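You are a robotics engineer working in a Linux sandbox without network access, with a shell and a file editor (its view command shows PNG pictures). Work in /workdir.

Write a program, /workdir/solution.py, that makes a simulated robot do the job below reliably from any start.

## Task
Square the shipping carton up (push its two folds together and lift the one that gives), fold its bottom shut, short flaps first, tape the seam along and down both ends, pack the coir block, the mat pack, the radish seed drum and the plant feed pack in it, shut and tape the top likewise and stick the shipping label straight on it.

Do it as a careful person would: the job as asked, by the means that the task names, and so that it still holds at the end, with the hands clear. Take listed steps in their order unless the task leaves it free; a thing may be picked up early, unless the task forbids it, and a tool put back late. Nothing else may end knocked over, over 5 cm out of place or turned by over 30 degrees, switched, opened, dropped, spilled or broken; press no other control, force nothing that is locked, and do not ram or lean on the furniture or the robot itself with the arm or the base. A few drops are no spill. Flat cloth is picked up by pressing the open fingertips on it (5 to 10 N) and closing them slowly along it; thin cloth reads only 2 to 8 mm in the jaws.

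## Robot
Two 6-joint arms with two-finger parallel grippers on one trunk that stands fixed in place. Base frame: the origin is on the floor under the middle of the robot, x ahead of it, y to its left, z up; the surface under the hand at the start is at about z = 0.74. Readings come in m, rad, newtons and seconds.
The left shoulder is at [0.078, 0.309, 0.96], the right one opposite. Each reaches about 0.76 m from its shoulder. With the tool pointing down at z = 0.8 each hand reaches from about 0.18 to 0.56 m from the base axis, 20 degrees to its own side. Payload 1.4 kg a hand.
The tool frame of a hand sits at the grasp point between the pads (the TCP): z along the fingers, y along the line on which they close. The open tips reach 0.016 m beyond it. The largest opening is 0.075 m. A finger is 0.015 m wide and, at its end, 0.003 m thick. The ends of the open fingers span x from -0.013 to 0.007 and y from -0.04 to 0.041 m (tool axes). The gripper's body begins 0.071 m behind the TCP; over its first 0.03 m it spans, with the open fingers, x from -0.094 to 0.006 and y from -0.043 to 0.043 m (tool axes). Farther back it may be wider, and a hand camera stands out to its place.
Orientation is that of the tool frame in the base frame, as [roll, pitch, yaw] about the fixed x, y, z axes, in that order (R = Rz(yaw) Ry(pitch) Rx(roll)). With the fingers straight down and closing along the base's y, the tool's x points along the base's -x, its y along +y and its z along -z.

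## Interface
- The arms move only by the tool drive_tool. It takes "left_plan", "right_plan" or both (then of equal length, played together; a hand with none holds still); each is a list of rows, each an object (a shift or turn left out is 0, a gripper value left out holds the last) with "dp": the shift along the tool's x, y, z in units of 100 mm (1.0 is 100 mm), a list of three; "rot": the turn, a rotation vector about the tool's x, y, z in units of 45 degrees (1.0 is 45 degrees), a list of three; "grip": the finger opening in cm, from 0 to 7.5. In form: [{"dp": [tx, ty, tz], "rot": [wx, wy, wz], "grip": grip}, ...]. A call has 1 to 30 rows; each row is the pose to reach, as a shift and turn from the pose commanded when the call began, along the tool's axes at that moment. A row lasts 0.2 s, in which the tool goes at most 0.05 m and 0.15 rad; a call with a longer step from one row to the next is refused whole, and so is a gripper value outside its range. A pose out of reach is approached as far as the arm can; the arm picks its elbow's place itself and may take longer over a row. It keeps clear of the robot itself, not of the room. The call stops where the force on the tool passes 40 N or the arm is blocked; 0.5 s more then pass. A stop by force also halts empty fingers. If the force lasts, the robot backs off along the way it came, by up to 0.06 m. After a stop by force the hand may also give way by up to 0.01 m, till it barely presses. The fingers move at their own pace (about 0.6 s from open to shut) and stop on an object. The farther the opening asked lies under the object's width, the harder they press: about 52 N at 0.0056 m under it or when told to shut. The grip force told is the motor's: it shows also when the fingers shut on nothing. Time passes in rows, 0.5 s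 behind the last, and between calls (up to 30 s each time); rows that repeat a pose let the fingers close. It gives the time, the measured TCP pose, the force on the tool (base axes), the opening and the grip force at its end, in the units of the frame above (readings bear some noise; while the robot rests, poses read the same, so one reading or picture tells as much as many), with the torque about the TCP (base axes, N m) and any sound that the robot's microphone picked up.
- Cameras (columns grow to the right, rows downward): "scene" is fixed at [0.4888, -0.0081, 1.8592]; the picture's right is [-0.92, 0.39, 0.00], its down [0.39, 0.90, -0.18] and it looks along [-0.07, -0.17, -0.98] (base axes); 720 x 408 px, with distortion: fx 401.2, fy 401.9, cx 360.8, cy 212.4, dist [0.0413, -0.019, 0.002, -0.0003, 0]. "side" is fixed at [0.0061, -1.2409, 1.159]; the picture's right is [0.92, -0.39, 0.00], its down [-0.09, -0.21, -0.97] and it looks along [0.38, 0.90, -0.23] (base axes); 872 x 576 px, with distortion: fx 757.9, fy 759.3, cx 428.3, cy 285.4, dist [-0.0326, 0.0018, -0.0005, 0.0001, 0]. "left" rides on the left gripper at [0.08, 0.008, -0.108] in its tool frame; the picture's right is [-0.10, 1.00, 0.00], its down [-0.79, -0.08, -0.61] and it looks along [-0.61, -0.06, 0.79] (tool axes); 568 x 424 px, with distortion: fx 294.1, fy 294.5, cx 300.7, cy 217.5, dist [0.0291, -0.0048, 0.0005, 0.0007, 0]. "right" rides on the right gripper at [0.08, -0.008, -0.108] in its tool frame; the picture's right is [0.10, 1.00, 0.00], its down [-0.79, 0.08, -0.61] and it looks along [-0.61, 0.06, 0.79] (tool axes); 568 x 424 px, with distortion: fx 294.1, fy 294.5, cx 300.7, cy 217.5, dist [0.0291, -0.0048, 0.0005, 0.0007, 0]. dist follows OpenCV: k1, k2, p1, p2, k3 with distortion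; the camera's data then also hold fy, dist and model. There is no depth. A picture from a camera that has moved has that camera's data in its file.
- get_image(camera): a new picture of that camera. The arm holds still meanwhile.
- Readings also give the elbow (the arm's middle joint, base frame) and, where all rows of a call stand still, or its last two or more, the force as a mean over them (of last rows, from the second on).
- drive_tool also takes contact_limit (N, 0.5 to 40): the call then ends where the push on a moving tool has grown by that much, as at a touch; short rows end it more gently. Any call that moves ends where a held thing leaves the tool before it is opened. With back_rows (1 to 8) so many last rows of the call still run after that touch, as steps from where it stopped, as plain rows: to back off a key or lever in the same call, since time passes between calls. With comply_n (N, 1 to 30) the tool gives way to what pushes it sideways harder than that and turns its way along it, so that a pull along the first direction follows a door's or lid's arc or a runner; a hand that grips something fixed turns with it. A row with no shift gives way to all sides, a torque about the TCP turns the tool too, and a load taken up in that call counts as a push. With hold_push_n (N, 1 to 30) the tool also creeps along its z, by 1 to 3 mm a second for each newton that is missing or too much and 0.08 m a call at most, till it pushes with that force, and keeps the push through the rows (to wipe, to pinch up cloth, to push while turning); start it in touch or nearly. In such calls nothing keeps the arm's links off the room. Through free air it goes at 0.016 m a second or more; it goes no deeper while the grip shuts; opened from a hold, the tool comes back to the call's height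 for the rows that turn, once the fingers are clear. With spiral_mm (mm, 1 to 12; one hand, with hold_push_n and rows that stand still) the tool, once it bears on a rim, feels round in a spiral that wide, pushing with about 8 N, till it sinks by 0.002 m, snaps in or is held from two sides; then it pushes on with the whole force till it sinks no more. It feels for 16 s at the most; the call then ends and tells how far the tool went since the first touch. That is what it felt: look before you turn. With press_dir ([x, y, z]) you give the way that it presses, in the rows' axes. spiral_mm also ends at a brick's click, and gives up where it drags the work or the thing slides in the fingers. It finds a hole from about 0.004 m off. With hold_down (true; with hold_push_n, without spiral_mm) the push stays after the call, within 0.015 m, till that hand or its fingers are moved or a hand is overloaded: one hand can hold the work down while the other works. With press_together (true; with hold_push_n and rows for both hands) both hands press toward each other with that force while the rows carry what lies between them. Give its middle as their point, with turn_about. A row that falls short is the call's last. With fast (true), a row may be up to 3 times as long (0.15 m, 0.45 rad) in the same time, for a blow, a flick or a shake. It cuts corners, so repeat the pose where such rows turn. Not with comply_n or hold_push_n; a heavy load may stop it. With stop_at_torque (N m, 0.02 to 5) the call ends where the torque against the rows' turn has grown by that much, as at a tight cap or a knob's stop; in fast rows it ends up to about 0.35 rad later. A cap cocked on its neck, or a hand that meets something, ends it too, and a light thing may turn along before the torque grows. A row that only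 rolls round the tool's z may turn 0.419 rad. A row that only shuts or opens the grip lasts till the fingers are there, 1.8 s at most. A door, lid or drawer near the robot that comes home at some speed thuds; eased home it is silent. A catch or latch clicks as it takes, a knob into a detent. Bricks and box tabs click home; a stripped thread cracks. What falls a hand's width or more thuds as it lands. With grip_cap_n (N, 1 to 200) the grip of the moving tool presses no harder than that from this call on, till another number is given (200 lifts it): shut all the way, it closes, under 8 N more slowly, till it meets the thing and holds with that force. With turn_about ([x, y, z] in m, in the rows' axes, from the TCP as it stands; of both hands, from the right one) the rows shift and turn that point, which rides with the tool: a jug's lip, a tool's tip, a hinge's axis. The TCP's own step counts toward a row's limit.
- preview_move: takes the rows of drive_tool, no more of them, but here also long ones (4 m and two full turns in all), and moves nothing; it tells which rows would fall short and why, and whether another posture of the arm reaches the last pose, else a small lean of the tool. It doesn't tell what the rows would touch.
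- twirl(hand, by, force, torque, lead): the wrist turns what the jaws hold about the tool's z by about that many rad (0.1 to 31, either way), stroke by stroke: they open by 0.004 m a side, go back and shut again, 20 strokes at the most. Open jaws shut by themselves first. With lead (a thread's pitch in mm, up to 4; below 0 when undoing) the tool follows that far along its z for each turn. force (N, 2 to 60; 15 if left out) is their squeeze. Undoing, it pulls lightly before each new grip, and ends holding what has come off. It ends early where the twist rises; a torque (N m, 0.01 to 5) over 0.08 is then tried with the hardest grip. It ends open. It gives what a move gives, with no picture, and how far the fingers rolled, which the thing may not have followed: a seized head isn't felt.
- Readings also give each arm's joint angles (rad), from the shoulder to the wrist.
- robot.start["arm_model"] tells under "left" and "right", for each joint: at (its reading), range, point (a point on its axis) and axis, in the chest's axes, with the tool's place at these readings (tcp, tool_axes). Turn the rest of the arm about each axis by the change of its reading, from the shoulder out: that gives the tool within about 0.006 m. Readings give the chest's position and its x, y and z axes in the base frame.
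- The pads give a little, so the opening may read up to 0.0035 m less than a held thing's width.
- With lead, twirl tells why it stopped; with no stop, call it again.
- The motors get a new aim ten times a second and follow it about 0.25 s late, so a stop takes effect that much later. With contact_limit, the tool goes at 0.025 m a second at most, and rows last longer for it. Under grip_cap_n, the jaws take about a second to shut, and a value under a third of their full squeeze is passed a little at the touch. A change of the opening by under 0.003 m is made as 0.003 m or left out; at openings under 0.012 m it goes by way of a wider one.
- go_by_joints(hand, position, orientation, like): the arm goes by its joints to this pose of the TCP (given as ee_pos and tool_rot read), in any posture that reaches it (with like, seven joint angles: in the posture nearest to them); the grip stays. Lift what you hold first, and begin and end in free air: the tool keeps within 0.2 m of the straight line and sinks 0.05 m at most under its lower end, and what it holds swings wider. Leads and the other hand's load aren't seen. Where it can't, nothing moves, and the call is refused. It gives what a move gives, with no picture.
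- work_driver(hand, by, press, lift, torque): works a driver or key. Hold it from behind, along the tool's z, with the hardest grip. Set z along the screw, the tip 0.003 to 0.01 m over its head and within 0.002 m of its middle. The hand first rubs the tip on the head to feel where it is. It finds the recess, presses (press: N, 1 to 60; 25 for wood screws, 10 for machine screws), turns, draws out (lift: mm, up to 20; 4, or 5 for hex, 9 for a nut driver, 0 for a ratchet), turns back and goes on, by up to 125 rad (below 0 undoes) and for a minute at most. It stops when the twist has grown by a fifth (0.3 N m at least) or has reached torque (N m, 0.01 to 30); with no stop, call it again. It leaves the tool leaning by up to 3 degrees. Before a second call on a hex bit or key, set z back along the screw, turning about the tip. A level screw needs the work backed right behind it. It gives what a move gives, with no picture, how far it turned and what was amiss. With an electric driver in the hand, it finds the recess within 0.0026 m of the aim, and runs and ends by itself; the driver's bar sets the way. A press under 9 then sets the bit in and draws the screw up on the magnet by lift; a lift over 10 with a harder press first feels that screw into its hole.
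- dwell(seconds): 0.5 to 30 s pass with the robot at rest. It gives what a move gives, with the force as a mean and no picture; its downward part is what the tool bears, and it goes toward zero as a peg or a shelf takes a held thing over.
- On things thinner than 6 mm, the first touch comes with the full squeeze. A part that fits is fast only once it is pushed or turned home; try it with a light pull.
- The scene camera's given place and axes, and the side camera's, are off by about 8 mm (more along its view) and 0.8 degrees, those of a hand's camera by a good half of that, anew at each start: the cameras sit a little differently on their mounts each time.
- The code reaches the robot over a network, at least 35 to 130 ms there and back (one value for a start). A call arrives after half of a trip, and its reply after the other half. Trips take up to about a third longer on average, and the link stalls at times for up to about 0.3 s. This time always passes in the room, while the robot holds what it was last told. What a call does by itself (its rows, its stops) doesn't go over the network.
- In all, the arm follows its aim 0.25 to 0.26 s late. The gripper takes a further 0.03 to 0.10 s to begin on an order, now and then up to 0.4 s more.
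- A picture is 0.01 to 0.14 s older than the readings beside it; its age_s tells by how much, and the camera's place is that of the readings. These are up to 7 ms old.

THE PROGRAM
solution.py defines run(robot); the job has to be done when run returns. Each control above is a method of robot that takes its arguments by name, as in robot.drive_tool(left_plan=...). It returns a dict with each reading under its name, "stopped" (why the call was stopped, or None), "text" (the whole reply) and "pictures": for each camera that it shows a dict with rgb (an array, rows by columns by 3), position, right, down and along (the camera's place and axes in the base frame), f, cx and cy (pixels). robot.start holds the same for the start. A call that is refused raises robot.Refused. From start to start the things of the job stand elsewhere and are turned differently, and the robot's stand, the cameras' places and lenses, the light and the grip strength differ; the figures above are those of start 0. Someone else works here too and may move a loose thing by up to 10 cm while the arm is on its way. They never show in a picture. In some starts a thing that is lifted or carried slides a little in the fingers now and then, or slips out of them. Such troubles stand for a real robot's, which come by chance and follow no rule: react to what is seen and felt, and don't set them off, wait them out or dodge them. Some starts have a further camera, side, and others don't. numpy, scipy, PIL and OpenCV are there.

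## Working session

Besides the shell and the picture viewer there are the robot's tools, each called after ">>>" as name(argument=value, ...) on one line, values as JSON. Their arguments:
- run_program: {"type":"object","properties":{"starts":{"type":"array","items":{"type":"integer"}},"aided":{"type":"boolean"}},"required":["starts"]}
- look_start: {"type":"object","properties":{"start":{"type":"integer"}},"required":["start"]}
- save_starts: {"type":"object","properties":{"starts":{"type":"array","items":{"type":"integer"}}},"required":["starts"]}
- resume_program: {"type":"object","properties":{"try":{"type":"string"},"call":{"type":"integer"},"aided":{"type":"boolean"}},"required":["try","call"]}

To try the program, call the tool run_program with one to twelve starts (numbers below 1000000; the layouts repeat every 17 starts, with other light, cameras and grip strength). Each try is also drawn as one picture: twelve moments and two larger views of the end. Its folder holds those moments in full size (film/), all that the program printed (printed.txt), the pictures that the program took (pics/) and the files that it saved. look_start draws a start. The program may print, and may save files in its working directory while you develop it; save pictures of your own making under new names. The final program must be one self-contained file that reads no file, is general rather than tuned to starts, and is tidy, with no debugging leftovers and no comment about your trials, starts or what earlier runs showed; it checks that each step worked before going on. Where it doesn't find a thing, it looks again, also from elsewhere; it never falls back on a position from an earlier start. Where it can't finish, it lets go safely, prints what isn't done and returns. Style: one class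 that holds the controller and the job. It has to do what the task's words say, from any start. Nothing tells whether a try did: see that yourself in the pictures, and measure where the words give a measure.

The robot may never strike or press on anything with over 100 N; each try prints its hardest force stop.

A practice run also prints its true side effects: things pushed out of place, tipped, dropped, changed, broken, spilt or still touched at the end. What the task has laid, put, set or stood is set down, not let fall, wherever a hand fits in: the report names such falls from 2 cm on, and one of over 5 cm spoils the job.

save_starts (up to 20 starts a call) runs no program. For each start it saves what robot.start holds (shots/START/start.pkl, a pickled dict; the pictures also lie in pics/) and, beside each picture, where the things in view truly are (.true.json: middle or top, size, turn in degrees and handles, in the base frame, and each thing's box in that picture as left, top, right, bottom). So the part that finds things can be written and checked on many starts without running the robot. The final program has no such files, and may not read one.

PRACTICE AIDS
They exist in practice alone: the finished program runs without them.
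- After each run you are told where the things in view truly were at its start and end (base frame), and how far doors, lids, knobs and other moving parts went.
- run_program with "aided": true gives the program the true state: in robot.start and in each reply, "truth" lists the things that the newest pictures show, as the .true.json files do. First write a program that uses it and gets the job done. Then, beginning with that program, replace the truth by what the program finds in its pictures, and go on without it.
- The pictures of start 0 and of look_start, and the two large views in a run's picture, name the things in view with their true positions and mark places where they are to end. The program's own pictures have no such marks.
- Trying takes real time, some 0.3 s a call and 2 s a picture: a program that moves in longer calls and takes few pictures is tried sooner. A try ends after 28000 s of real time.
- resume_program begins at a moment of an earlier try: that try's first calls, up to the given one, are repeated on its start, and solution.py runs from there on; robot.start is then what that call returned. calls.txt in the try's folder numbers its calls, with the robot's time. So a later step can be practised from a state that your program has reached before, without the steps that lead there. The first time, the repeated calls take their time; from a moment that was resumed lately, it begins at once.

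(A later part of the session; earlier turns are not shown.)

```bash
cd /workdir && python3 - <<'E'
from ed import *
put('swing','''
    def steering(self, name, hand, sense, tilt):
        """Poses in which the straight edge of the fingers pushes an oblong by one end, curving toward the arm as its reach allows."""
        good = self.things[name]
        places, yaws = [good.p], [heading(good.R[:, 0] * sense * np.cross(good.p - arm_foot(hand), good.R[:, 0])[2])]

        def poses(place, yaw):
            R = leaning(yaw - 90 * sense, tilt, yaw + 180)
            return place + rot(Z, yaw) @ vec(-good.size[0] / 2 - 0.009, -0.012 * sense, 0.018) - R @ TIP, R

        for _ in range(17):
            yaw = yaws[-1] + np.linspace(4.5, 0, 10)
            places.append(places[-1] + 0.01 * rot(Z, yaws[-1])[:, 0])
            room = true_inverse(*poses(places[-1], yaw), hand, self.arms[hand].error)[1]
            yaws.append(yaw[np.minimum(room, 0.06).argmax()])
        p, R = poses(np.array(places), np.array(yaws))
        lead_in = p[0] - 0.008 * R[0][:, 0] + vec(0.02 * Z - 0.06 * R[0][:, 2], ZERO)
        p, R = np.vstack([lead_in, p, p[-1] - 0.015 * R[-1][:, 0] + 0.04 * Z]), np.vstack([R[:1], R[:1], R, R[-1:]])
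        free = self.free_room(np.array(places) + 0.01 * Z, (name,)).min() - good.size[0] / 2
        best = self.rate(hand, p[None], R[None], 0.0, 20 * max(1 - free / 0.03, 0) ** 2, ("table",), (name, "arm"), ample=0.02, spare=0.06)[0]
        return changed(best, choice=(sense, tilt), place=changed(good, p=places[-1], R=rot(Z, yaws[-1])))

    def steer(self, name, hand):
        """Brings an oblong nearer that lies too far off and too crosswise to be pinched."""
        best = cheapest(lambda choice: self.steering(name, hand, *choice), product((1, -1), (65, 60, 55, 50)))
        log('   steer', best.choice, best.cost, best.room, best.gap, best.place.p, heading(best.place.R[:, 0]))
        self.make_way(OTHER[hand], best.balls)
        self.travel(**{hand: best.ways[0]._replace(grip=0.0)})
        self.confirm(name, hand)
        best, self.missed = self.steering(name, hand, *best.choice), name
        self.move(0.04, **{hand: best.ways})
        self.things[name] = best.place
''')
sub("return self.swing(name, near, unit(outward))","return self.steer(name, near)")
E
cat > a.py <<'E'
from off import *
for n in (6,1,15,4):
  s=full(n); c=s.things['coir block']; h='left'; foot=arm_foot(h)
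  for d in (0,0.01):
    s.things['coir block']=changed(c,p=c.p+d*X); o=''
    for ch in product((1,-1),(65,60,55,50)):
        try: b=s.steering('coir block',h,*ch); o+=f' {ch} c{b.cost:.1f} g{b.gap*1000:.0f} r{b.room:.2f} {mm(b.place.p[:2])} y{heading(b.place.R[:,0]):.0f};'
        except Trouble: pass
    print(n,d,o)
E
python3 a.py; ls -d runs/08[1-6]*6; grep "^== " runs/081_start6/log.txt | head -3; cat stop.py
```

```text
6 0  (1, 65) c0.6 g14 r0.06 773,338 y100; (1, 60) c0.0 g31 r0.06 787,337 y90;
6 0.01  (1, 65) c0.7 g13 r0.06 804,337 y85;
1 0 
1 0.01 
15 0 
15 0.01 
4 0 
4 0.01 
runs/081_start16
runs/081_start6
runs/082_start6
runs/083_start6
runs/084_start6
runs/085_start6
runs/086_start6
== 79 cal
== 100 moving the radish seed drum aside
== 121 moving the mat pack aside
STOP='XX'
class Dry(Dev):
    def mark(s,name):
        super().mark(name)
        if s.tries["sticking the label on"]>=3 and not s.label: raise SystemError('stop')
```

```bash
cd /workdir && cat > a.py <<'E'
from off import *
s=full(6); c=s.things['coir block']; h='left'; foot=arm_foot(h); hd=0
for k in list(s.things): del s.things[k]
for roll in (-90,-75,-60,-45):
 for tilt in (55,60,65,70):
  o=f'roll {roll} tilt {tilt}: '
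  for hook in (0,10,20,30,40,50):
    r=np.arange(0.6,0.8,0.001); R=leaning(hd+hook,tilt,hd+hook+roll); tip=vec(*foot[:2],s.table_z+0.02)+r[:,None]*rot(Z,hd)[:,0]
    q,room=inverse(tip-R@TIP,np.broadcast_to(R,(len(r),3,3)),h); k=np.flatnonzero(room>0.02)
    if len(k): k=k[-1]; b=s.balls(h,q[k],0); o+=f' h{hook}:{r[k]*1000:.0f}/g{s.clearance(h,b,("table",),("arm",))*1000:.0f}'
  print(o)
E
python3 a.py; ./Q 082_start6 '>> moving the coir' | head -12; ./Q 086_start6 '>> moving the coir' | head -12
```

```text
roll -90 tilt 55:  h0:735/g37 h10:723/g37 h20:705/g37 h30:681/g37 h40:651/g37 h50:616/g37
roll -90 tilt 60:  h0:745/g33 h10:733/g33 h20:714/g33 h30:690/g33 h40:660/g33 h50:624/g33
roll -90 tilt 65:  h0:752/g24 h10:740/g24 h20:721/g24 h30:697/g24 h40:667/g24 h50:631/g24
roll -90 tilt 70:  h0:757/g16 h10:744/g16 h20:725/g16 h30:701/g16 h40:672/g16 h50:637/g16
roll -75 tilt 55:  h0:730/g37 h10:718/g37 h20:701/g37 h30:678/g37 h40:650/g37 h50:616/g37
roll -75 tilt 60:  h0:741/g33 h10:729/g33 h20:711/g33 h30:688/g33 h40:659/g33 h50:624/g33
roll -75 tilt 65:  h0:749/g26 h10:737/g26 h20:719/g26 h30:696/g26 h40:667/g26 h50:632/g26
roll -75 tilt 70:  h0:755/g18 h10:743/g18 h20:725/g18 h30:701/g18 h40:673/g18 h50:638/g18
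roll -60 tilt 55:  h0:725/g37 h10:714/g37 h20:698/g37 h30:677/g37 h40:650/g37 h50:618/g37
roll -60 tilt 60:  h0:737/g34 h10:726/g34 h20:710/g34 h30:688/g34 h40:660/g34 h50:627/g34
roll -60 tilt 65:  h0:747/g30 h10:736/g30 h20:719/g30 h30:697/g30 h40:669/g30 h50:635/g30
roll -60 tilt 70:  h0:754/g18 h10:743/g18 h20:726/g18 h30:703/g18 h40:676/g18 h50:642/g18
roll -45 tilt 55:  h0:721/g38 h10:712/g38 h20:697/g38 h30:678/g38 h40:653/g38 h50:623/g38
roll -45 tilt 60:  h0:734/g25 h10:724/g25 h20:710/g25 h30:689/g25 h40:664/g25 h50:632/g25
roll -45 tilt 65:  h0:744/g12 h10:735/g12 h20:720/g12 h30:699/g12 h40:673/g12 h50:641/g12
roll -45 tilt 70:  h0:753/g-1 h10:743/g-1 h20:727/g-1 h30:707/g-1 h40:681/g-1 h50:649/g-1
>> moving the coir block aside
   swing [54] [15] [40] .065 .007
143 L 705,113,809 e-2,0,0 r1 F-14,4,4 g0
   confirm coir 1.00/1.0 err 12,-9,1 1
147 L 743,117,787 e3,-7,15 r2 F-16,3,5 g0
    tip [.753,.118,.782] [.772,.171,.763] 73.0 0
149 L 751,137,787 e3,-7,15 r3 F-16,3,5 g0
    tip [.761,.138,.782] [.779,.193,.763] 73.0 0
151 L 749,148,781 e8,-12,10 r4 F16,-5,-3 g0
    tip [.759,.149,.776] [.781,.199,.763] 71.0 0
153 L 731,169,766 e-1,-8,-5 r2 F16,-4,-3 g0
    tip [.741,.171,.761] [.782,.205,.763] 67.0 0
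>> moving the coir block aside
   swing [68] [50] .243 .021
143 L 713,147,825 e-5,-1,-9 r2 F-10,3,4 g74
   confirm coir 1.00/1.0 err 0,-8,2 0
147 L 753,142,804 e-1,0,1 r0 F-16,4,5 g74
    tip [.746,.118,.774] [.769,.169,.763] 71.0 0
NEAR swing:1831 {'l:coir': -2}
149 L 756,154,804 e-1,1,1 r0 F-15,3,4 g74
    tip [.75,.13,.774] [.769,.17,.763] 71.0 0
NEAR swing:1831 {'l:coir': -14}
151 L 758,166,807 e-1,0,4 r0 F8,-3,-2 g74
    tip [.753,.141,.777] [.773,.181,.763] 7.0 0
```

```bash
cd /workdir && cat > a.py <<'E'
from off import *
s=full(6); c=s.things['coir block']; h='left'; foot=arm_foot(h); hd=0
for k in list(s.things): del s.things[k]
for roll in (20,30,40,50,60):
 for tilt in (60,65,70,75,80):
  o=f'roll {roll} tilt {tilt}: '
  for hook in (0,10,20,30,40,50):
    r=np.arange(0.6,0.8,0.001); R=leaning(hook,tilt,hook-roll); tip=vec(*foot[:2],s.table_z+0.018)+r[:,None]*X
    e=vec(0.007,0.0375*-np.sign(R[1,1]),0.016)
    q,room=inverse(tip-R@e,np.broadcast_to(R,(len(r),3,3)),h); k=np.flatnonzero(room>0.03)
    if len(k): k=k[-1]; b=s.balls(h,q[k],0.075); g=s.clearance(h,b,("table",),("arm",))*1000; o+=f' h{hook}:{r[k]*1000:.0f}'
  if g>0: print(o,'g',round(g),e[1],'other',round(abs(R[2,1])*75))
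E
python3 a.py
```

```text
roll 20 tilt 60:  h0:724 h10:725 h20:720 h30:710 h40:694 h50:671 g 23 -0.0375 other 22
roll 20 tilt 65:  h0:738 h10:739 h20:734 h30:723 h40:707 h50:683 g 10 -0.0375 other 23
roll 30 tilt 60:  h0:723 h10:722 h20:715 h30:703 h40:685 h50:661 g 34 -0.0375 other 32
roll 30 tilt 65:  h0:737 h10:736 h20:729 h30:716 h40:698 h50:672 g 22 -0.0375 other 34
roll 30 tilt 70:  h0:749 h10:748 h20:741 h30:727 h40:708 h50:682 g 9 -0.0375 other 35
roll 40 tilt 60:  h0:723 h10:719 h20:710 h30:696 h40:677 h50:651 g 42 -0.0375 other 42
roll 40 tilt 65:  h0:737 h10:733 h20:724 h30:709 h40:689 h50:662 g 35 -0.0375 other 44
roll 40 tilt 70:  h0:749 h10:746 h20:736 h30:720 h40:699 h50:672 g 23 -0.0375 other 45
roll 40 tilt 75:  h0:759 h10:755 h20:745 h30:729 h40:708 h50:681 g 10 -0.0375 other 47
roll 50 tilt 60:  h0:723 h10:717 h20:706 h30:690 h40:668 h50:641 g 40 -0.0375 other 50
roll 50 tilt 65:  h0:738 h10:732 h20:720 h30:703 h40:681 h50:652 g 36 -0.0375 other 52
roll 50 tilt 70:  h0:750 h10:743 h20:731 h30:714 h40:691 h50:662 g 32 -0.0375 other 54
roll 50 tilt 75:  h0:759 h10:753 h20:740 h30:722 h40:699 h50:670 g 25 -0.0375 other 55
roll 50 tilt 80:  h0:766 h10:759 h20:747 h30:728 h40:705 h50:676 g 13 -0.0375 other 57
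roll 60 tilt 60:  h0:725 h10:716 h20:703 h30:685 h40:661 h50:632 g 38 -0.0375 other 56
roll 60 tilt 65:  h0:739 h10:730 h20:716 h30:697 h40:673 h50:642 g 34 -0.0375 other 59
roll 60 tilt 70:  h0:750 h10:742 h20:727 h30:708 h40:683 h50:652 g 30 -0.0375 other 61
roll 60 tilt 75:  h0:759 h10:751 h20:736 h30:716 h40:691 h50:661 g 26 -0.0375 other 63
roll 60 tilt 80:  h0:766 h10:757 h20:742 h30:721 h40:696 h50:666 g 20 -0.0375 other 64
```

```bash
cd /workdir && python3 - <<'E'
from ed import *
put('steering','''
    def steering(self, name, hand, sense, tilt):
        """Poses in which the straight edge of one finger pushes an oblong by its end, curving toward the arm as its reach allows."""
        good, foot = self.things[name], arm_foot(hand)
        places, yaws = [good.p], [heading(good.R[:, 0] * sense * np.cross(good.p - foot, good.R[:, 0])[2])]

        def poses(place, yaw, behind=0.0, up=0.0):
            R = leaning(yaw - 90 * sense, tilt, yaw - 137 * sense)
            edge = place + rot(Z, yaw) @ vec(-good.size[0] / 2 - behind, (up - 0.02) * sense, 0.02 + up)
            return edge - R @ vec(0.007, -0.0375 * sense, 0.016), R

        while len(yaws) < 25 and cos(yaws[-1] - heading(foot - places[-1])) < cos(45):
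            yaw = yaws[-1] + sense * np.linspace(4, 0, 9)
            places.append(places[-1] + 0.01 * rot(Z, yaws[-1])[:, 0])
            room = true_inverse(*poses(places[-1], yaw), hand, self.arms[hand].error)[1]
            yaws.append(yaw[np.minimum(room, 0.045).argmax()])
        p, R = map(np.array, zip(poses(places[0], yaws[0], 0.01, 0.04), poses(places[0], yaws[0], 0.01), *map(poses, places, yaws),
                                 poses(places[-1], yaws[-1], 0.015, 0.04)))
        free = self.free_room(np.array(places) + 0.01 * Z, (name,))[3:].min(initial=1) - good.size[0] / 2
        best = self.rate(hand, p[None], R[None], 0.075, 20 * max(1 - free / 0.02, 0) ** 2, ("table",), (name, "arm"), ample=0.02, spare=0.04)[0]
        return changed(best, cost=best.cost + len(yaws) / 10, choice=(sense, tilt), place=changed(good, p=places[-1], R=rot(Z, yaws[-1])))
''')
sub("product((1, -1), (65, 60, 55, 50))","product((1, -1), (77, 74, 70, 65))")
sub("best.ways[0]._replace(grip=0.0)})\n        self.confirm(name, hand)\n        best, self.missed","best.ways[0]._replace(grip=0.075)})\n        self.confirm(name, hand)\n        best, self.missed")
E
cat > a.py <<'E'
from off import *
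for n in (6,1,15,4):
  s=full(n); c=s.things['coir block']; h='left'; foot=arm_foot(h)
  for d in (0,0.01):
    s.things['coir block']=changed(c,p=c.p+d*X); o=''
    for ch in product((1,-1),(77,74,70,65)):
        try: b=s.steering('coir block',h,*ch); o+=f' {ch} c{b.cost:.1f} g{b.gap*1000:.0f} {mm(b.place.p[:2])} y{heading(b.place.R[:,0]):.0f};'
        except Trouble: pass
    print(n,d,o)
E
python3 a.py
```

```text
6 0  (1, 77) c11.5 g-5 705,388 y140; (1, 74) c7.9 g1 717,393 y134; (1, 70) c2.5 g34 757,405 y112; (-1, 77) c73.7 g-3 636,29 y-162; (-1, 74) c119.2 g10 626,13 y-163;
6 0.01  (1, 77) c2.6 g18 748,400 y123; (1, 74) c2.5 g25 791,407 y94;
1 0  (1, 77) c61.4 g9 667,283 y136; (1, 74) c61.1 g10 667,283 y136; (1, 70) c61.2 g10 667,283 y136; (1, 65) c61.2 g10 667,283 y136; (-1, 77) c223.5 g-11 605,38 y-164; (-1, 74) c217.4 g-3 605,38 y-164; (-1, 70) c212.0 g7 605,38 y-164; (-1, 65) c209.7 g16 605,38 y-164;
1 0.01  (1, 77) c98.6 g2 677,283 y136; (1, 74) c98.7 g2 677,283 y136; (1, 70) c98.8 g2 677,283 y136; (1, 65) c99.0 g2 677,283 y134; (-1, 77) c180.3 g-11 624,41 y-160; (-1, 74) c174.3 g-3 624,41 y-160; (-1, 70) c168.8 g7 624,41 y-160; (-1, 65) c211.6 g8 615,38 y-162;
15 0  (1, 77) c17.1 g-3 662,245 y132; (1, 74) c15.8 g-0 662,245 y132; (1, 70) c12.4 g6 662,245 y132; (1, 65) c9.7 g16 662,245 y132; (-1, 77) c160.9 g-16 620,15 y-156; (-1, 74) c161.2 g-16 620,15 y-156; (-1, 70) c161.7 g-17 620,15 y-156; (-1, 65) c162.3 g-17 620,15 y-156;
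15 0.01  (1, 77) c6.0 g2 672,245 y132; (1, 74) c5.2 g3 672,245 y132; (1, 70) c2.9 g9 672,245 y132; (1, 65) c1.1 g18 672,245 y132; (-1, 77) c195.4 g-22 630,15 y-156; (-1, 74) c195.7 g-23 630,15 y-156; (-1, 70) c195.9 g-23 630,15 y-156; (-1, 65) c195.6 g-23 630,15 y-156;
4 0 
4 0.01 
```

```bash
cd /workdir && python3 - <<'E'
from ed import *
sub("while len(yaws) < 25 and","while len(yaws) < 14 and")
sub("sense * np.linspace(4, 0, 9)","sense * np.linspace(3.2, 0, 9)")
sub("(up - 0.02) * sense, 0.02 + up)","(up - 0.018) * sense, 0.02 + up)")
E
grep "^== " runs/081_start6/log.txt | head -5; ./rs 081_start6 142 > /dev/null; cat > stop.py <<'E'
class Dry(Dev):
    def work_on(s):
        for k in range(5):
            s.tries["moving the coir block aside"]+=1; log('>> coir'); s.attempt('coir',s.relocate,'coir block')
            s.persist("looking at the carton", s.observe, s.things['carton'])
            if s.missed: s.hunt(s.missed); s.missed=None
            t=s.robot.T['coir block']; log('   truth',t['centre'],t['yaw'],s.things['coir block'].p); s.mark('coir')
            if norm((s.things['coir block'].p-arm_foot('left'))[:2])<0.55: break
E
./mk - st.py new.py stop.py
```

```text
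== 79 cal
== 100 moving the radish seed drum aside
== 121 moving the mat pack aside
== 142 moving the plant feed pack aside
== 155 moving the coir block aside
```

>>> resume_program(try="081_start6", call=142, aided=true)

```text
start 6: the program ran to its end; ended at 392 s after 86 calls; force stops 0; side effects: none; picture: runs/095_start6/film.png
truly, at the start (base frame, m): shipping carton middle [0.49, -0.035, 0.749], turned -81.0 degrees; coir block middle [0.769, 0.169, 0.763], turned 71.0 degrees; shipping carton inside top [0.446, -0.042, 0.825], turned -81.0 degrees; mat pack middle [0.384, 0.179, 0.761], turned -22.0 degrees; radish seed drum middle [0.516, -0.323, 0.769], turned 66.0 degrees; plant feed pack middle [0.718, -0.171, 0.768], turned -65.0 degrees; shipping label middle [0.483, 0.238, 0.822], turned -81.0 degrees; shipping carton back bottom flap middle [0.425, -0.197, 0.758], turned to 0.0 degrees (shut 90.0, open 0.0); shipping carton right bottom flap middle [0.434, -0.226, 0.751], turned to -0.0 degrees (shut 90.0, open 0.0); shipping carton front bottom flap middle [0.402, -0.049, 0.749], turned to 0.0 degrees (shut 90.0, open 0.0); shipping carton back wall middle [0.513, -0.184, 0.758], turned to 178.0 degrees (shut 90.0, open 0.0); shipping carton left bottom flap middle [0.402, -0.019, 0.755], turned to 0.0 degrees (shut 90.0, open 0.0); shipping carton right wall middle [0.518, -0.214, 0.751], turned to 2.0 degrees (shut 90.0, open 0.0); shipping carton left wall middle [0.486, -0.006, 0.755], turned to 2.0 degrees (shut 90.0, open 0.0); shipping carton back top flap middle [0.601, -0.17, 0.758], turned to 0.0 degrees (shut 90.0, open 0.0); shipping carton right top flap middle [0.602, -0.2, 0.751], turned to -0.0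 degrees (shut 90.0, open 0.0)
truly, at the end (base frame, m): shipping carton middle [0.49, -0.035, 0.749], turned -81.0 degrees; coir block middle [0.769, 0.169, 0.763], turned 71.0 degrees; shipping carton inside top [0.446, -0.042, 0.825], turned -81.0 degrees; mat pack middle [0.4, 0.373, 0.761], turned 13.0 degrees; radish seed drum middle [0.446, -0.418, 0.769], turned -60.0 degrees; plant feed pack middle [0.438, -0.493, 0.768], turned -116.0 degrees; shipping label middle [0.483, 0.238, 0.822], turned -81.0 degrees
truly, parts that move: shipping carton back bottom flap turns from 90 (shut) to 0 (open) degrees: 0 at the start, 0 to 0 on the way, 0 at the end; shipping carton right bottom flap turns from 90 (shut) to 0 (open) degrees: -0 at the start, -0 to -0 on the way, -0 at the end; shipping carton front bottom flap turns from 90 (shut) to 0 (open) degrees: 0 at the start, 0 to 0 on the way, 0 at the end; shipping carton back wall turns from 90 (shut) to 0 (open) degrees: 178 at the start, 178 to 178 on the way, 178 at the end; shipping carton left bottom flap turns from 90 (shut) to 0 (open) degrees: 0 at the start, 0 to 0 on the way, 0 at the end; shipping carton right wall turns from 90 (shut) to 0 (open) degrees: 2 at the start, 2 to 2 on the way, 2 at the end; shipping carton left wall turns from 90 (shut) to 0 (open) degrees: 2 at the start, 2 to 2 on the way, 2 at the end; shipping carton back top flap turns from 90 (shut) to 0 (open) degrees: 0 at the start, 0 to 0 on the way, 0 at the end
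While coir: no pose of the left hand reaches there.
While coir: no pose of the left hand reaches there.
While coir: no pose of the left hand reaches there.
While coir: no pose of the left hand reaches there.
While coir: no pose of the left hand reaches there.
```

```bash
cd /workdir && grep -v "spot [gmrp]" runs/095_start6/log.txt | head -6 | cut -c1-200;  grep "truth\|steer \|confirm\|spot coir" runs/095_start6/log.txt | cut -c1-150|head -12; cat > a.py <<'E'
from off import *
s=mark('081_start6',142); h='left'; print(s.arms[h].error); c=s.things['coir block']; foot=arm_foot(h); print(c.p,s.table_z); hd=-14
for roll,tilt in ((47,77),(47,80),(55,80),(55,84),(60,87)):
  o=f'roll {roll} tilt {tilt}: '
  for hook in (-5,0,10,20,30,40):
    r=np.arange(0.6,0.8,0.001); R=leaning(hd+hook,tilt,hd+hook-roll); tip=vec(*foot[:2],s.table_z+0.02)+r[:,None]*rot(Z,hd)[:,0]
    e=vec(0.007,-0.0375,0.016)
    q,room=true_inverse(tip-R@e,np.broadcast_to(R,(len(r),3,3)),h,s.arms[h].error); k=np.flatnonzero(room>0.03)
    if len(k): k=k[-1]; b=s.balls(h,q[k],0.075); g=(b[:,2]-b[:,3]).min()-s.table_z; o+=f' h{hook}:{r[k]*1000:.0f}'
  print(o,'g',round(g*1000),q[k])
E
python3 a.py
```

```text
>> coir
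   steer [1, 74] 1.4 0.047 0.022 [0.783, 0.295, 0.746] 98.532
 143 261s L 733,144,832 e-4,-1,-10 r2 F-11,3,5 g74
   confirm coir 1.00/1.0 err -6,-16,0 -5
TROUBLE no pose of the left hand reaches there relocate:1882 steer:1872 steering:1862 rate:871
 147 265s L 737,144,839 e0,0,0 r0 F-8,3,4 g74 R 440,-246,897 e1,0,1 r0 F-7,2,0 g0
   steer [1, 74] 1.4 0.047 0.022 [0.783, 0.295, 0.746] 98.532
   confirm coir 1.00/1.0 err -6,-16,0 -5
   spot coir 0.85/1.0 err -1,-7,-1 1
   truth [0.769, 0.169, 0.763] 71.0 [0.782, 0.158, 0.747]
   spot coir 0.85/1.0 err -1,-7,-1 0
   truth [0.769, 0.169, 0.763] 71.0 [0.782, 0.158, 0.747]
   spot coir 0.85/1.0 err -1,-7,-1 1
   truth [0.769, 0.169, 0.763] 71.0 [0.782, 0.158, 0.747]
   spot coir 0.85/1.0 err -1,-7,-1 1
   truth [0.769, 0.169, 0.763] 71.0 [0.782, 0.158, 0.747]
   spot coir 0.85/1.0 err -1,-7,-1 0
   truth [0.769, 0.169, 0.763] 71.0 [0.782, 0.158, 0.747]
[-0.001  0.006  0.009 -0.049 -0.008  0.007 -0.011  0.002  0.002  0.007 -0.013  0.     0.   ]
[0.775 0.166 0.746] 0.7460565591116655
roll 47 tilt 77:  h-5:763 h0:762 h10:756 h20:744 h30:727 h40:704 g 13 [ 0.439  1.594  0.462 -0.077  2.435 -0.538]
roll 47 tilt 80:  h-5:766 h0:766 h10:760 h20:748 h30:730 h40:707 g 5 [ 0.445  1.622  0.462 -0.18   2.454 -0.595]
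roll 55 tilt 80:  h-5:767 h0:766 h10:758 h20:744 h30:724 h40:700 g 18 [ 0.457  1.626  0.462 -0.179  2.466 -0.729]
roll 55 tilt 84:  h-5:770 h0:769 h10:761 h20:747 h30:727 h40:702 g 8 [ 0.464  1.666  0.458 -0.324  2.486 -0.812]
roll 60 tilt 87:  h-5:771 h0:769 h10:760 h20:745 h30:723 h40:697 g 7 [ 0.477  1.698  0.464 -0.444  2.505 -0.964]
```

```bash
cd /workdir && python3 - <<'E'
from ed import *
sub("R = leaning(yaw - 90 * sense, tilt, yaw - 137 * sense)","R = leaning(yaw - 90 * sense, tilt, yaw - (63 + tilt) * sense)")
sub("(77, 74, 70, 65)","(81, 77, 72, 66)")
sub("cost=best.cost + len(yaws) / 10, choice=(sense, tilt), place","cost=best.cost + norm(places[-1] - foot) / 0.01, place")
sub("log('   steer', best.choice, ","log('   steer', ")
sub("best, self.missed = self.steering(name, hand, *best.choice), name","self.missed = name")
E
./mk - st.py new.py stop.py
```

```text
(no output)
```

>>> resume_program(try="081_start6", call=142, aided=true)

```text
start 6: the program ran to its end; ended at 456 s after 103 calls; force stops 0; side effects: none; picture: runs/096_start6/film.png
truly, at the start (base frame, m): shipping carton middle [0.49, -0.035, 0.749], turned -81.0 degrees; coir block middle [0.769, 0.169, 0.763], turned 71.0 degrees; shipping carton inside top [0.446, -0.042, 0.825], turned -81.0 degrees; mat pack middle [0.384, 0.179, 0.761], turned -22.0 degrees; radish seed drum middle [0.516, -0.323, 0.769], turned 66.0 degrees; plant feed pack middle [0.718, -0.171, 0.768], turned -65.0 degrees; shipping label middle [0.483, 0.238, 0.822], turned -81.0 degrees; shipping carton back bottom flap middle [0.425, -0.197, 0.758], turned to 0.0 degrees (shut 90.0, open 0.0); shipping carton right bottom flap middle [0.434, -0.226, 0.751], turned to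 -0.0 degrees (shut 90.0, open 0.0); shipping carton front bottom flap middle [0.402, -0.049, 0.749], turned to 0.0 degrees (shut 90.0, open 0.0); shipping carton back wall middle [0.513, -0.184, 0.758], turned to 178.0 degrees (shut 90.0, open 0.0); shipping carton left bottom flap middle [0.402, -0.019, 0.755], turned to 0.0 degrees (shut 90.0, open 0.0); shipping carton right wall middle [0.518, -0.214, 0.751], turned to 2.0 degrees (shut 90.0, open 0.0); shipping carton left wall middle [0.486, -0.006, 0.755], turned to 2.0 degrees (shut 90.0, open 0.0); shipping carton back top flap middle [0.601, -0.17, 0.758], turned to 0.0 degrees (shut 90.0, open 0.0); shipping carton right top flap middle [0.602, -0.2, 0.751], turned to -0.0 degrees (shut 90.0, open 0.0)
truly, at the end (base frame, m): shipping carton middle [0.49, -0.035, 0.749], turned -81.0 degrees; coir block middle [0.369, 0.217, 0.763], turned 165.0 degrees; shipping carton inside top [0.446, -0.042, 0.825], turned -81.0 degrees; mat pack middle [0.4, 0.373, 0.761], turned 13.0 degrees; radish seed drum middle [0.446, -0.418, 0.769], turned -60.0 degrees; plant feed pack middle [0.438, -0.493, 0.768], turned -116.0 degrees; shipping label middle [0.473, 0.227, 0.822], turned -79.0 degrees
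truly, parts that move: shipping carton back bottom flap turns from 90 (shut) to 0 (open) degrees: 0 at the start, 0 to 0 on the way, 0 at the end; shipping carton right bottom flap turns from 90 (shut) to 0 (open) degrees: -0 at the start, -0 to -0 on the way, -0 at the end; shipping carton front bottom flap turns from 90 (shut) to 0 (open) degrees: 0 at the start, 0 to 0 on the way, 0 at the end; shipping carton back wall turns from 90 (shut) to 0 (open) degrees: 178 at the start, 178 to 178 on the way, 178 at the end; shipping carton left bottom flap turns from 90 (shut) to 0 (open) degrees: 0 at the start, 0 to 0 on the way, 0 at the end; shipping carton right wall turns from 90 (shut) to 0 (open) degrees: 2 at the start, 2 to 2 on the way, 2 at the end; shipping carton left wall turns from 90 (shut) to 0 (open) degrees: 2 at the start, 2 to 2 on the way, 2 at the end; shipping carton back top flap turns from 90 (shut) to 0 (open) degrees: 0 at the start, 0 to 0 on the way, 0 at the end
```

```bash
cd /workdir; grep -E "truth|steer |relocate|confirm|NEAR|TROUBLE|spot coir" -A0 runs/096_start6/log.txt | grep -v "^--" | cut -c1-150; grep -A3 "confirm coir" runs/096_start6/log.txt | grep " L " | cut -c1-100
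```

```text
   steer 75.026 0.045 0.022 [0.779, 0.294, 0.746] 102.932
   confirm coir 0.99/1.0 err -6,-15,1 -3
NEAR steer:1873 {'l:coir': -14}
   spot coir 0.85/1.0 err -2,-7,-1 0
   spot coir 0.84/1.0 err -2,-7,-1 -0
   spot coir 0.83/1.0 err -2,-7,-1 0
   truth [0.76, 0.294, 0.763] 103.0 [0.767, 0.294, 0.746]
   steer 77.268 0.071 0.005 [0.753, 0.167, 0.746] -118.581
   confirm coir 0.94/1.0 err 6,-15,2 1
   spot coir 0.85/1.0 err 1,-7,-1 -1
   spot coir 0.84/1.0 err 1,-7,-1 -0
   spot coir 0.82/1.0 err 1,-7,-1 -1
   truth [0.732, 0.181, 0.763] 63.0 [0.739, 0.179, 0.746]
   steer 73.831 0.14 0.013 [0.759, 0.304, 0.746] 103.14
   confirm coir 0.97/1.0 err -5,-12,1 -3
NEAR steer:1873 {'l:coir': -14}
   spot coir 0.86/1.0 err -3,-7,-1 -1
   spot coir 0.85/1.0 err -3,-7,-1 -1
   spot coir 0.85/1.0 err -4,-8,-1 -3
   truth [0.74, 0.296, 0.763] 103.0 [0.748, 0.294, 0.746]
   steer 77.742 0.07 -0.007 [0.686, 0.405, 0.746] 141.957
NEAR steer:1870 {'l:feed': 3}
   confirm coir 1.00/1.0 err -7,-16,-1 -3
NEAR steer:1873 {'l:feed': -16, 'l:coir': -9}
NEAR aim_camera:1071 {'l:feed': 0}
   spot coir 0.86/1.0 err -5,-5,-1 -2
   spot coir 0.86/1.0 err -5,-5,-1 -3
   spot coir 0.86/1.0 err -4,-5,-1 -2
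   truth [0.667, 0.395, 0.763] 143.0 [0.674, 0.396, 0.746]
   relocate left [0.375, 0.225, 0.746] 3.025 1.765 0.042
   confirm coir 1.00/1.0 err -5,-4,1 -0
   spot coir 0.00/0.0 NO
   spot coir 0.00/0.0 NO
   truth [0.369, 0.217, 0.763] 165.0 [0.375, 0.225, 0.746]
 148 271s L 756,251,829 e-2,1,-13 r1 F16,-2,-6 g75
 149 275s L 425,28,912 e0,1,-5 r1 F9,-3,0 g0
 168 309s L 743,216,830 e-2,0,-12 r1 F16,0,-5 g75
 169 313s L 425,26,913 e-1,0,-4 r1 F10,-5,0 g0
 188 349s L 737,259,830 e-2,0,-12 r1 F14,-2,-6 g74
 189 353s L 425,28,913 e0,1,-5 r0 F10,-4,1 g0
 208 388s L 695,388,817 e-1,23,-23 r2 F13,7,-8 g75
 227 421s L 667,396,777 e-3,0,0 r1 F-13,-4,2 g75
 228 422s L 674,396,779 e4,1,2 r1 F-16,-4,2 g75
 229 424s L 675,396,780 e5,0,3 r1 F0,1,1 g52
```

```bash
cd /workdir && python3 - <<'E'
from ed import *
sub("def steering(self, name, hand, sense, tilt):","def steering(self, name, hand, sense, tilt, steps):")
sub("while len(yaws) < 14 and","while len(yaws) < steps and")
sub("(81, 77, 72, 66))","(81, 77, 72, 66, 60), (14, 10, 7))")
sub("cost=best.cost + norm(places[-1] - foot) / 0.01, place","cost=best.cost + norm(places[-1] - foot) / 0.012, place")
sub("if self.tries[task] > 7:","if self.tries[task] > 9:")
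E
cat > a.py <<'E'
from off import *
for m in marks('096_start6')[:3]:
    s=mark('096_start6',m); h='left'; c=s.things['coir block']; o=[]
    for ch in product((1,-1),(81,77,72,66,60),(14,10,7)):
        try: b=s.steering('coir block',h,*ch); o.append((b.cost,f' {ch} c{b.cost:.1f} g{b.gap*1000:.0f} {mm(b.place.p[:2])} y{heading(b.place.R[:,0]):.0f};'))
        except Trouble: pass
    print(m,mm(c.p),*[x[1] for x in sorted(o)[:4]])
E
python3 a.py; cat src/70_tape.py | sed -n 1,100p
```

```text
162 767,294,746  (1, 81, 7) c62.1 g8 746,350 y122;  (1, 77, 7) c62.2 g8 746,350 y122;  (1, 72, 7) c62.4 g8 746,350 y119;  (-1, 72, 7) c62.9 g13 772,234 y-96;
182 739,179,746  (1, 60, 7) c61.2 g22 760,235 y81;  (1, 66, 7) c61.2 g22 760,235 y81;  (1, 72, 7) c61.2 g23 760,235 y81;  (1, 72, 10) c61.3 g19 763,264 y90;
202 748,294,746  (1, 60, 14) c62.0 g0 690,407 y138;  (1, 60, 10) c63.6 g0 715,377 y126;  (1, 60, 7) c63.8 g2 730,351 y117;  (1, 66, 14) c66.6 g-7 686,405 y142;

    # ------------------------------------------------------------ taping

    def take_gun(self, grasp, skew=0):
        def way_to(gun):
            return Way(gun.p + gun.R @ grasp.p, gun.R @ rot(Z, skew) @ grasp.R)

        self.travel(right=self.raised("right", way_to(self.things["gun"])._replace(grip=0.06), 0.06))
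        gun = self.confirm("gun", "right")
        self.move(0.06, right=way_to(gun))
        self.grasp("right", "gun", grasp, 0.022)
        self.gun_home = self.gun_home or gun
        self.bear_gun(grasp)
        self.move(0.08, right=self.raised("right", way_to(gun), 0.05))

    def bear_gun(self, grasp):
        arm = self.arms["right"]
        arm.held = np.c_[(GUN_BALLS[:, :3] - grasp.p) @ grasp.R, GUN_BALLS[:, 3]]
        arm.weight, arm.weight_at, arm.contact = 4.6, (vec(0.11, 0.015, 0) - grasp.p) @ grasp.R, (ROLLER - grasp.p) @ grasp.R

    def plain_grasp(self, place):
        """A grasp of the gun's handle that serves where it lies and at a place. Closing askew, the pads turn the gun square."""
        gun = self.things["gun"]
        tilt, flip, skew, along = grid(range(-20, 66, 5), (0, 180), range(-30, 31, 10), (0.015, -0.02))
        holds, turns = leaning(flip, tilt, flip), np.stack([gun.R @ rot(Z, skew), [place.R] * len(skew)], 1)
        p = vec(gun.p, place.p) + along[:, None, None] * vec(gun.R[:, 0], place.R[:, 0])
        best = self.rate("right", p, turns @ holds[:, None], 0.06, (tilt / 50) ** 2 + np.abs(skew) / 5 + 3 * (along < 0) + flip / 90,
                         ("table",), ("gun", "arm", *GOODS), [solid(gun)[1:], solid(place)[1:]], 0.012, 0.2)[0]
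        return changed(best, place=place, hold=Way(along[best.index] * X, holds[best.index]), skew=skew[best.index])

    def plan_parking(self):
        """A place for the gun, clear of the work, where the hand can take it from the roller's side. It may lie there already."""
        gun = self.things["gun"]
        self.zones.pop("gun", None)
        x, y, yaw = grid(np.arange(0.1, 0.6, 0.02), np.arange(-0.8, -0.2, 0.02), range(-40, 120, 10))
        p, R = np.vstack([gun.p, np.c_[x, y, 0 * x + gun.p[2]]]), np.vstack([[gun.R], rot(Z, yaw)])
        q, room = true_inverse(p + R @ WORKING_GRASP.p, R @ WORKING_GRASP.R, "right", self.arms["right"].error)
        keep = np.flatnonzero((room > 0.06) & (q[:, 5] > 0))
        p, R = p[keep], R[keep]
        centres, radii = p[:, None] + GUN_BALLS[:, :3] @ np.swapaxes(R, 1, 2), GUN_BALLS[:, 3]
        gap = (np.minimum(self.free_room(centres, ("gun", *GOODS)), self.zone_gap(centres)) - radii).min(1)
        crowd = sum((norm(centres - self.things[name].p) < 0.1).any(1) for name in GOODS if name in self.things)
        cost = 6 * np.maximum(1 - gap / 0.025, 0) ** 2 + 0.3 * crowd + 3 * norm(p - gun.p + 0.1 * (R - gun.R)[..., 0]) + 4 * (keep > 0)
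        best = self.rate("right", (p + R @ WORKING_GRASP.p)[:, None], (R @ WORKING_GRASP.R)[:, None], 0.06, cost,
                         ("table",), ("gun", "carton", "arm", *GOODS))[0]
        log('   park', keep[best.index] > 0, p[best.index], heading(R[best.index, :, 0]), gap[best.index], best.room, best.gap)
        place = changed(gun, p=p[best.index], R=R[best.index]) if keep[best.index] else gun
        self.zones["gun"] = Record(boxes=solid(place), balls=vec(*[(*at.p + 0.03 * at.R[:, 0], 0.04) for at in (gun, place)]))
        return place

    def shift_gun(self, place):
        """Lays the gun down at a place or, if no one grasp will do for that, as nearly so as one will."""
        gun = self.things["gun"]
        stops = [changed(place, p=place.p + part * (gun.p - place.p), R=rot(Z, turn) @ place.R)
                 for turn, part in product(sorted(range(-165, 181, 15), key=abs), (0, 0.3, 0.6))]
        stops = [stop for stop in stops if min(self.free_room(stop.p + GUN_BALLS[:, :3] @ stop.R.T, ("gun",)) - GUN_BALLS[:, 3]) > 0.012]
        best = cheapest(self.plain_grasp, [place] + stops, 12)
        log('   shift gun', best.place is place, best.place.p, heading(best.place.R[:, 0]), best.hold.R[:, 2], best.skew, best.cost, best.room, best.gap)
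        self.take_gun(best.hold, best.skew)
        self.put_down("right", best.place)

    def gun_at(self, point, lean, push=ZERO):
        """The hand's pose that has the roller's axis at a point in the lid's axes and the handle leaning ahead."""
        lid = self.lid()
        R = lid.R @ rot(Y, -lean) @ np.column_stack([-Z, X, -Y]) @ WORKING_GRASP.R
        return Way(lid.at(*point) - self.roller_arm(R, lid.R @ push), R, None, lid.R @ push)

    def guide_gun(self, speed, *ways):
        """Moves the gun, while the left hand holds the carton down and pushes it back against the roller."""
        hold = self.aim("left")
        self.move(speed, right=list(ways), left=[hold._replace(push=vec(*-0.45 * way.push[:2], hold.push[2])) for way in ways])

    def roller_arm(self, R, push):
        """From the tool to the roller. The gun yields in the fingers as it pushes."""
        arm = R @ self.arms["right"].contact
        return arm - np.cross(np.cross(arm, push), arm) / GRASP_STIFFNESS

    def roller(self):
        lid, pose = self.lid(), self.pose("right")
        return (pose.p + self.roller_arm(pose.R, self.arms["right"].push) - lid.p) @ lid.R

    def correct_roller(self, error):
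        """Notes that the roller lies so far, in the lid's axes, from where the grasp should have put it."""
        self.arms["right"].contact = self.arms["right"].contact + self.lid().R @ error @ self.pose("right").R

    def sight_roller(self):
        """Shows the roller to the left hand's camera, which looks along the seam, to learn where it truly is."""
        if self.rehearsal:
            return
        empty, lid = self.look("left"), self.lid()
        self.travel(right=self.gun_at((0.145, 0, 0.06), 12))
        self.settle("right")
        change = np.subtract(*(tints(cv2.GaussianBlur(view.rgb, (3, 3), 0.8)) for view in (self.look("left"), empty)))
        y, z = np.mgrid[-60:61, -50:26] / 1000
        pixels = project(empty, lid.p + (self.roller() + np.dstack([0 * y, y, z])) @ lid.R.T)
        roller = np.pad(np.ones((51, 10)), ((8, 8), (9, 0)))
        new = sample(np.minimum(norm(change * np.float32((0.8, 2, 2))), 1) * empty.open, pixels)
        score = cv2.filter2D(new, -1, roller / roller.sum() - (1 - roller) / (1 - roller).sum())
        error = vec(0, y.flat[score.argmax()], z.flat[score.argmax()] + ROLLER_RADIUS)
        log('   check roller', error, score.max())
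```

```bash
cd /workdir && python3 - <<'E'
from ed import *
sub("(81, 77, 72, 66, 60), (14","(81, 77, 72, 66, 60, 54), (14")
E
cat > ends.py <<'E'
from off import *
ims=[]
for r in sorted(glob.glob('runs/'+sys.argv[1]+'*')):
    best={}
    for f in sorted(glob.glob(r+'/view*.pk')):
        v,st=pickle.loads(zlib.decompress(open(f,'rb').read()))
        if not st['taped']: continue
        c=st['things']['carton']; T=st['T']; P=dict(zip(carton_plates(c),placed(carton_plates(c).values(),c.p,c.R)))
        E=[norm(P[w].centre-T[n]['centre']) for w in WALLS for n in [w+' wall' if w!='front' else 'shipping carton'] if n in T and T[n]['n']>=max(t['n'] for t in T.values())-3]
        if not E or max(E)>0.012: continue
        for w in SHORT:
            n=unit(P[w].centre-c.p); d=v.p-P[w].centre
            a,b=np.mgrid[-60:61,-85:86]/1000; pts=P[w].centre+a[...,None]*-c.R[:,1]+b[...,None]*c.R[:,2]; px=project(v,pts)
            vis=sample(v.open.astype(np.float32),px)[:,55:115].mean(); sc=max(unit(d)@n,0)*vis**3/norm(d)**.5
            k=(len(st['taped']),w if len(st['taped'])==1 else 'near' if n[0]<0 else 'far')
            if sc>best.get(k,(0,))[0]: best[k]=(sc,sample(v.rgb,px))
    if not best: continue
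    for k in [(1,SHORT[0]),(1,SHORT[1]),(2,'near'),(2,'far')]:
        im=best[k][1].astype(np.float32) if k in best else np.zeros((121,171,3),np.float32); im=(im*130/max(np.median(im.max(2)),1)).clip(0,255).astype(np.uint8)
        cv2.putText(im,r.split('start')[1]+' '+str(k[0])+k[1],(2,12),0,0.4,(255,255,0),1); ims.append(im)
mont(ims,8,171)
E
python3 ends.py 094
```

```text
(no output)
```

View /workdir/v/a.png

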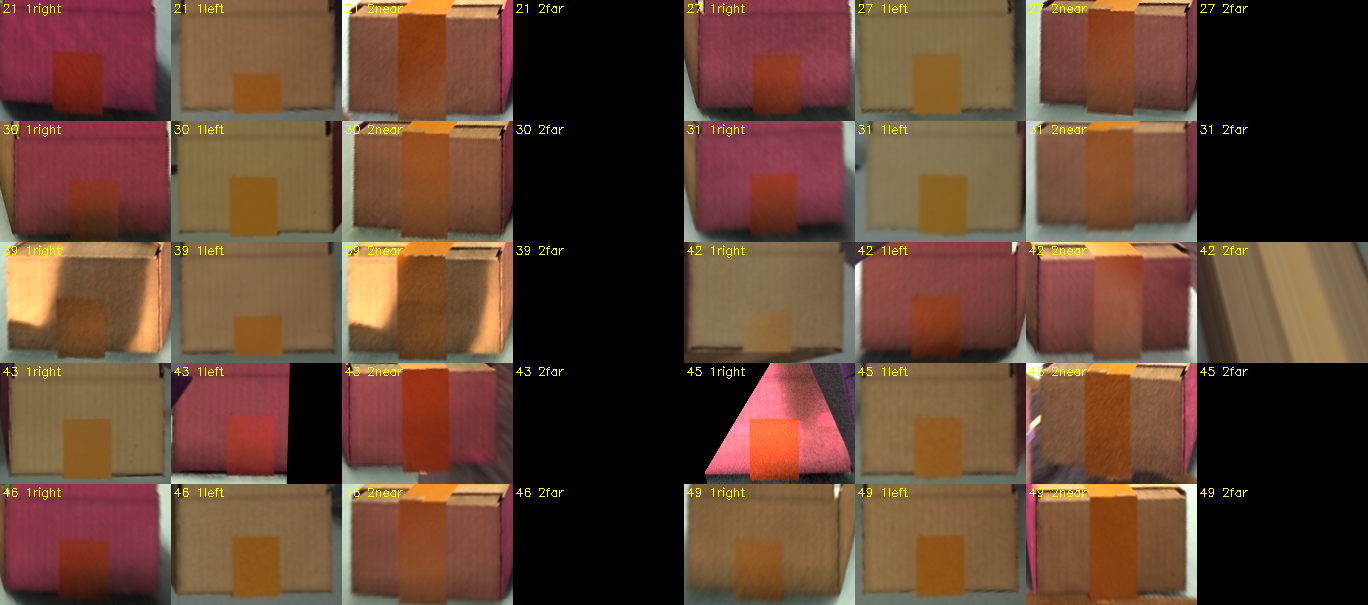

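```bash
cd /workdir && sed -n 100,195p src/70_tape.py; for r in 21 27; do ./Q 094_start$r '>> taping the bottom' | grep -A24 "check roller" | cut -c1-150 | sed 's/ L [0-9].*g[0-9]*//; s/ #.*//' | head -26; done
```

```text
        log('   check roller', error, score.max())
        if score.max() < 0.3 or norm(error) > 0.035:
            raise Trouble("the roller is not where it should be")
        self.correct_roller(error)

    def roller_miss(self, at, trust=0.004):
        """How far the pressing roller is from a point of its track. It rests on the card, so a miss in that way is an error of the readings."""
        point, _, inward, _ = tape_track(at)
        if not self.rehearsal:
            self.correct_roller(np.clip((point - self.roller()) @ inward, -trust, trust) * inward)
        miss = point - self.roller()
        if abs(miss @ inward) > 0.015:
            raise Trouble("the roller has left its track")
        return miss - (miss @ inward) * inward

    def land_roller(self, start, at):
        """Lifts the roller and sets it down lightly elsewhere on its track. Pressed round a corner, the soft arm would jump off."""
        point, _, inward, lean = tape_track(at)
        self.guide_gun(0.06, *[self.gun_at(p - 0.011 * way, leans) for p, _, way, leans in map(tape_track, np.linspace(start, at, 6))])
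        for _ in range(3):
            miss = point - self.roller()
            log('   hover', miss)
            if norm(miss - (miss @ inward) * inward) < 0.004:
                break
            self.settle("right")
        self.guide_gun(0.04, self.gun_at(point + 0.008 * inward, lean, 1.8 * inward))
        log('   landed', self.roller())
        self.roller_miss(at, 0.01)

    def roll_tape(self, at, until):
        """Presses the roller along a straight part of its track; harder, if the tape is not heard to unroll. Tells all that was heard."""
        def press(target):
            nonlocal extra
            point, ahead, inward, lean = tape_track(target)
            self.guide_gun(0.05, self.gun_at(point, lean, (target > at) * 0.7 * ahead + (self.tape_force - 1.5 * inward[2]) * inward + extra))
            miss = self.roller_miss(target)
            extra = np.clip(extra + vec(35, 70, 70) * miss, -4, 4)
            log('   roll', target, self.roller(), extra.round(1), mm((self.arms['right'].contact @ WORKING_GRASP.R.T + WORKING_GRASP.p - ROLLER)), self.heard)
            return target - max(0, miss @ ahead - 0.004)

        extra, laid, heard, self.heard = ZERO, at, "", ""
        press(at)
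        for _ in range(16):
            heard, self.heard = heard + self.heard, ""
            at = press(min(at + np.clip((until - at) / 2, 0.014, 0.024), until))
            if "rip" in self.heard or self.tape_force > 9 or self.rehearsal:
                laid = at
            if at > laid + 0.021:
                self.tape_force, at = self.tape_force + 1, press(laid)
            elif at > until - 0.003:
                return heard + self.heard
        raise Trouble("the tape gun does not move on")

    def lift_off(self, hand, height=0.03):
        aim = self.aim(hand)
        self.move(0.06, **{hand: [Way(aim.p, aim.R), Way(aim.p + height * Z, aim.R)]})

    def tape_seam(self):
        """Lays a strip up the far wall, along the seam and down the near wall, and cuts it by leaning the gun back.

        Tells whether the strip was heard to unroll without tearing on the way.
        """
        lid = self.lid()
        self.move(0.08, right=self.gun_at((0.1, 0, 0.04), 0))
        self.land_roller(-0.085, -0.085)
        self.land_roller(-0.085, -0.172)
        heard = [self.roll_tape(-0.172, -0.136).replace("snap", "", 1)]
        self.land_roller(-0.136, -0.091)
        heard.append(self.roll_tape(-0.091, -0.04))
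        self.lift_off("left", 0.02)
        R = leaning(lid.yaw - 90, 45, lid.yaw + 90)
        ways = [by_tip(lid.at(0, 0.058, 0.03), R, 0.07), by_tip(lid.at(0, 0.058, 0.004), R, 0.07, -20 * Z)]
        above, aside = map(self.easer("left", ways, range(-10, 11, 5), range(-10, 41, 10)), ways)
        self.travel(left=above)
        self.move(0.05, left=aside)
        heard.append(self.roll_tape(-0.04, 0.091))
        self.land_roller(0.091, 0.143)
        heard.append(self.roll_tape(0.145, 0.161))
        self.roll_tape(0.161, 0.171)
        whole = all("rip" in sounds and "snap" not in sounds for sounds in heard)
        end, self.heard = tape_track(0.171)[0], ""
        for lean in (38, 30, 22, 14, 5, -5):
            blade = max(0, 0.023 * cos(lean) - 0.012 * sin(lean) - ROLLER_RADIUS)
            self.guide_gun(0.05, self.gun_at(end - blade * X, lean, 3 * X - Z))
            if self.rehearsal or "snap" in self.heard:
                break
        self.move(0.06, right=[self.gun_at(point, lean) for point in (end, end - 0.03 * X, (-0.15, 0, 0.05))])
        self.lift_off("left")
        log('   check tape', whole, lean, self.tape_force, *heard)
        return whole
   check roller [.0,-.013,.002] .8772333
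419
420 R 561,-64,1155 e-1,0,2 r1 F0,-1,-1 g22 [-5,1,8 t89 c88,17,8]
421 R 562,-63,1139 e-2,1,4 r0 F0,0,1 g22 [-5,-2,5 t90 c89,14,6]
   hover [.002,-.001,-.015]
422 R 561,-64,1115 e-4,1,-1 r1 F7,2,0 g22 [-4,-1,4 t89 c90,15,6]
   landed [.078,-.002,.006]
423 R 604,-82,1064 e-3,1,8 r1 F1,0,0 g22 [-4,-1,5 t90 c89,15,6]
   hover [-.01,-.0,-.008]
424 R 606,-82,1061 e-1,1,5 r1 F1,0,0 g22 [-4,-2,5 t90 c90,14,5]
   hover [-.012,-.001,-.005]
425 R 608,-83,1054 e1,0,-1 r0 F1,-1,0 g22 [-5,-1,5 t90 c89,14,5]
   hover [-.012,-.0,.001]
426 R 594,-77,1049 e7,-2,-7 r1 F15,0,-2 g22 [-3,3,8 t89 c90,19,9]
   landed [.12,.001,-.054]
427 R 592,-75,1048 e4,0,-10 r1 F-1,-4,-8 g22 [-6,3,8 t89 c88,21,9]
   roll -.172 [.121,-.0,-.056] [-.0,.0,.6] -10,0,13 
428 R 591,-75,1069 e3,-1,-6 r1 F6,-4,-9 g22 [-4,4,9 t89 c89,22,9]
   roll -.154 [.121,.0,-.035] [-.0,.0,1.0] -10,0,13 rip
429 R 591,-75,1083 e3,-1,-5 r1 F6,-4,-10 g22 [-4,4,9 t89 c90,22,9]
   roll -.142 [.12,.0,-.021] [-.0,-.0,1.3] -10,0,13 
430 R 591,-75,1092 e2,-1,-2 r1 F6,-3,-10 g22 [-4,3,9 t89 c89,22,9]
   roll -.136 [.121,.0,-.012] [-.0,-.0,1.4] -10,0,13 rip
431 R 571,-66,1120 e2,0,-7 r1 F14,1,1 g22 [-3,1,8 t89 c90,18,8]
   hover [.001,.0,-.005]
   check roller [.0,-.008,.0] .8442096
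353
354 R 548,-73,1166 e-1,-1,4 r1 F-3,0,-2 g22 [-3,3,7 t90 c91,19,7]
355 R 551,-74,1149 e-1,-1,5 r1 F0,0,-1 g22 [-3,3,7 t90 c91,20,6]
   hover [-.001,.0,-.016]
356 R 552,-74,1128 e0,-1,4 r1 F10,2,2 g22 [-2,3,6 t90 c92,19,7]
   landed [.085,.001,.01]
357 R 593,-92,1080 e-2,-1,13 r1 F4,1,-1 g22 [-1,2,7 t91 c92,18,7]
    ! heard : snap
   hover [-.014,-.001,-.012]
358 R 593,-88,1070 e-2,2,3 r1 F-4,-1,-2 g22 [-1,3,10 t90 c92,20,10]
   hover [-.012,-.002,-.002]
359 R 581,-86,1063 e5,-3,-5 r0 F14,-1,-2 g22 [0,5,10 t90 c93,22,11]
   landed [.118,-.001,-.052]
360 R 577,-84,1062 e2,-2,-8 r1 F12,-4,-5 g22 [-1,7,11 t90 c91,25,10]
   roll -.172 [.12,-.002,-.054] [-.0,.1,.5] -5,2,8 
361 R 576,-83,1082 e2,-1,-6 r1 F7,-4,-10 g22 [-1,7,11 t90 c92,27,10]
   roll -.154 [.12,-.001,-.034] [-.0,.2,.8] -5,4,8 rip
362 R 576,-82,1098 e3,-1,-3 r1 F8,-3,-9 g22 [0,8,11 t90 c92,27,10]
   roll -.141 [.12,-.0,-.018] [-.0,.2,1.0] -5,4,8 
363 R 575,-82,1101 e3,-1,-4 r1 F8,-3,-9 g22 [0,8,11 t90 c92,27,10]
   roll -.136 [.12,-.0,-.015] [-.0,.2,1.2] -5,4,8 rip
364 R 554,-73,1134 e0,1,-4 r1 F13,1,0 g22 [-1,5,9 t90 c93,22,9]
   hover [.002,-.0,-.007]
365 R 554,-72,1128 e0,1,9 r1 F10,0,3 g22 [-2,4,9 t91 c92,21,9]
```

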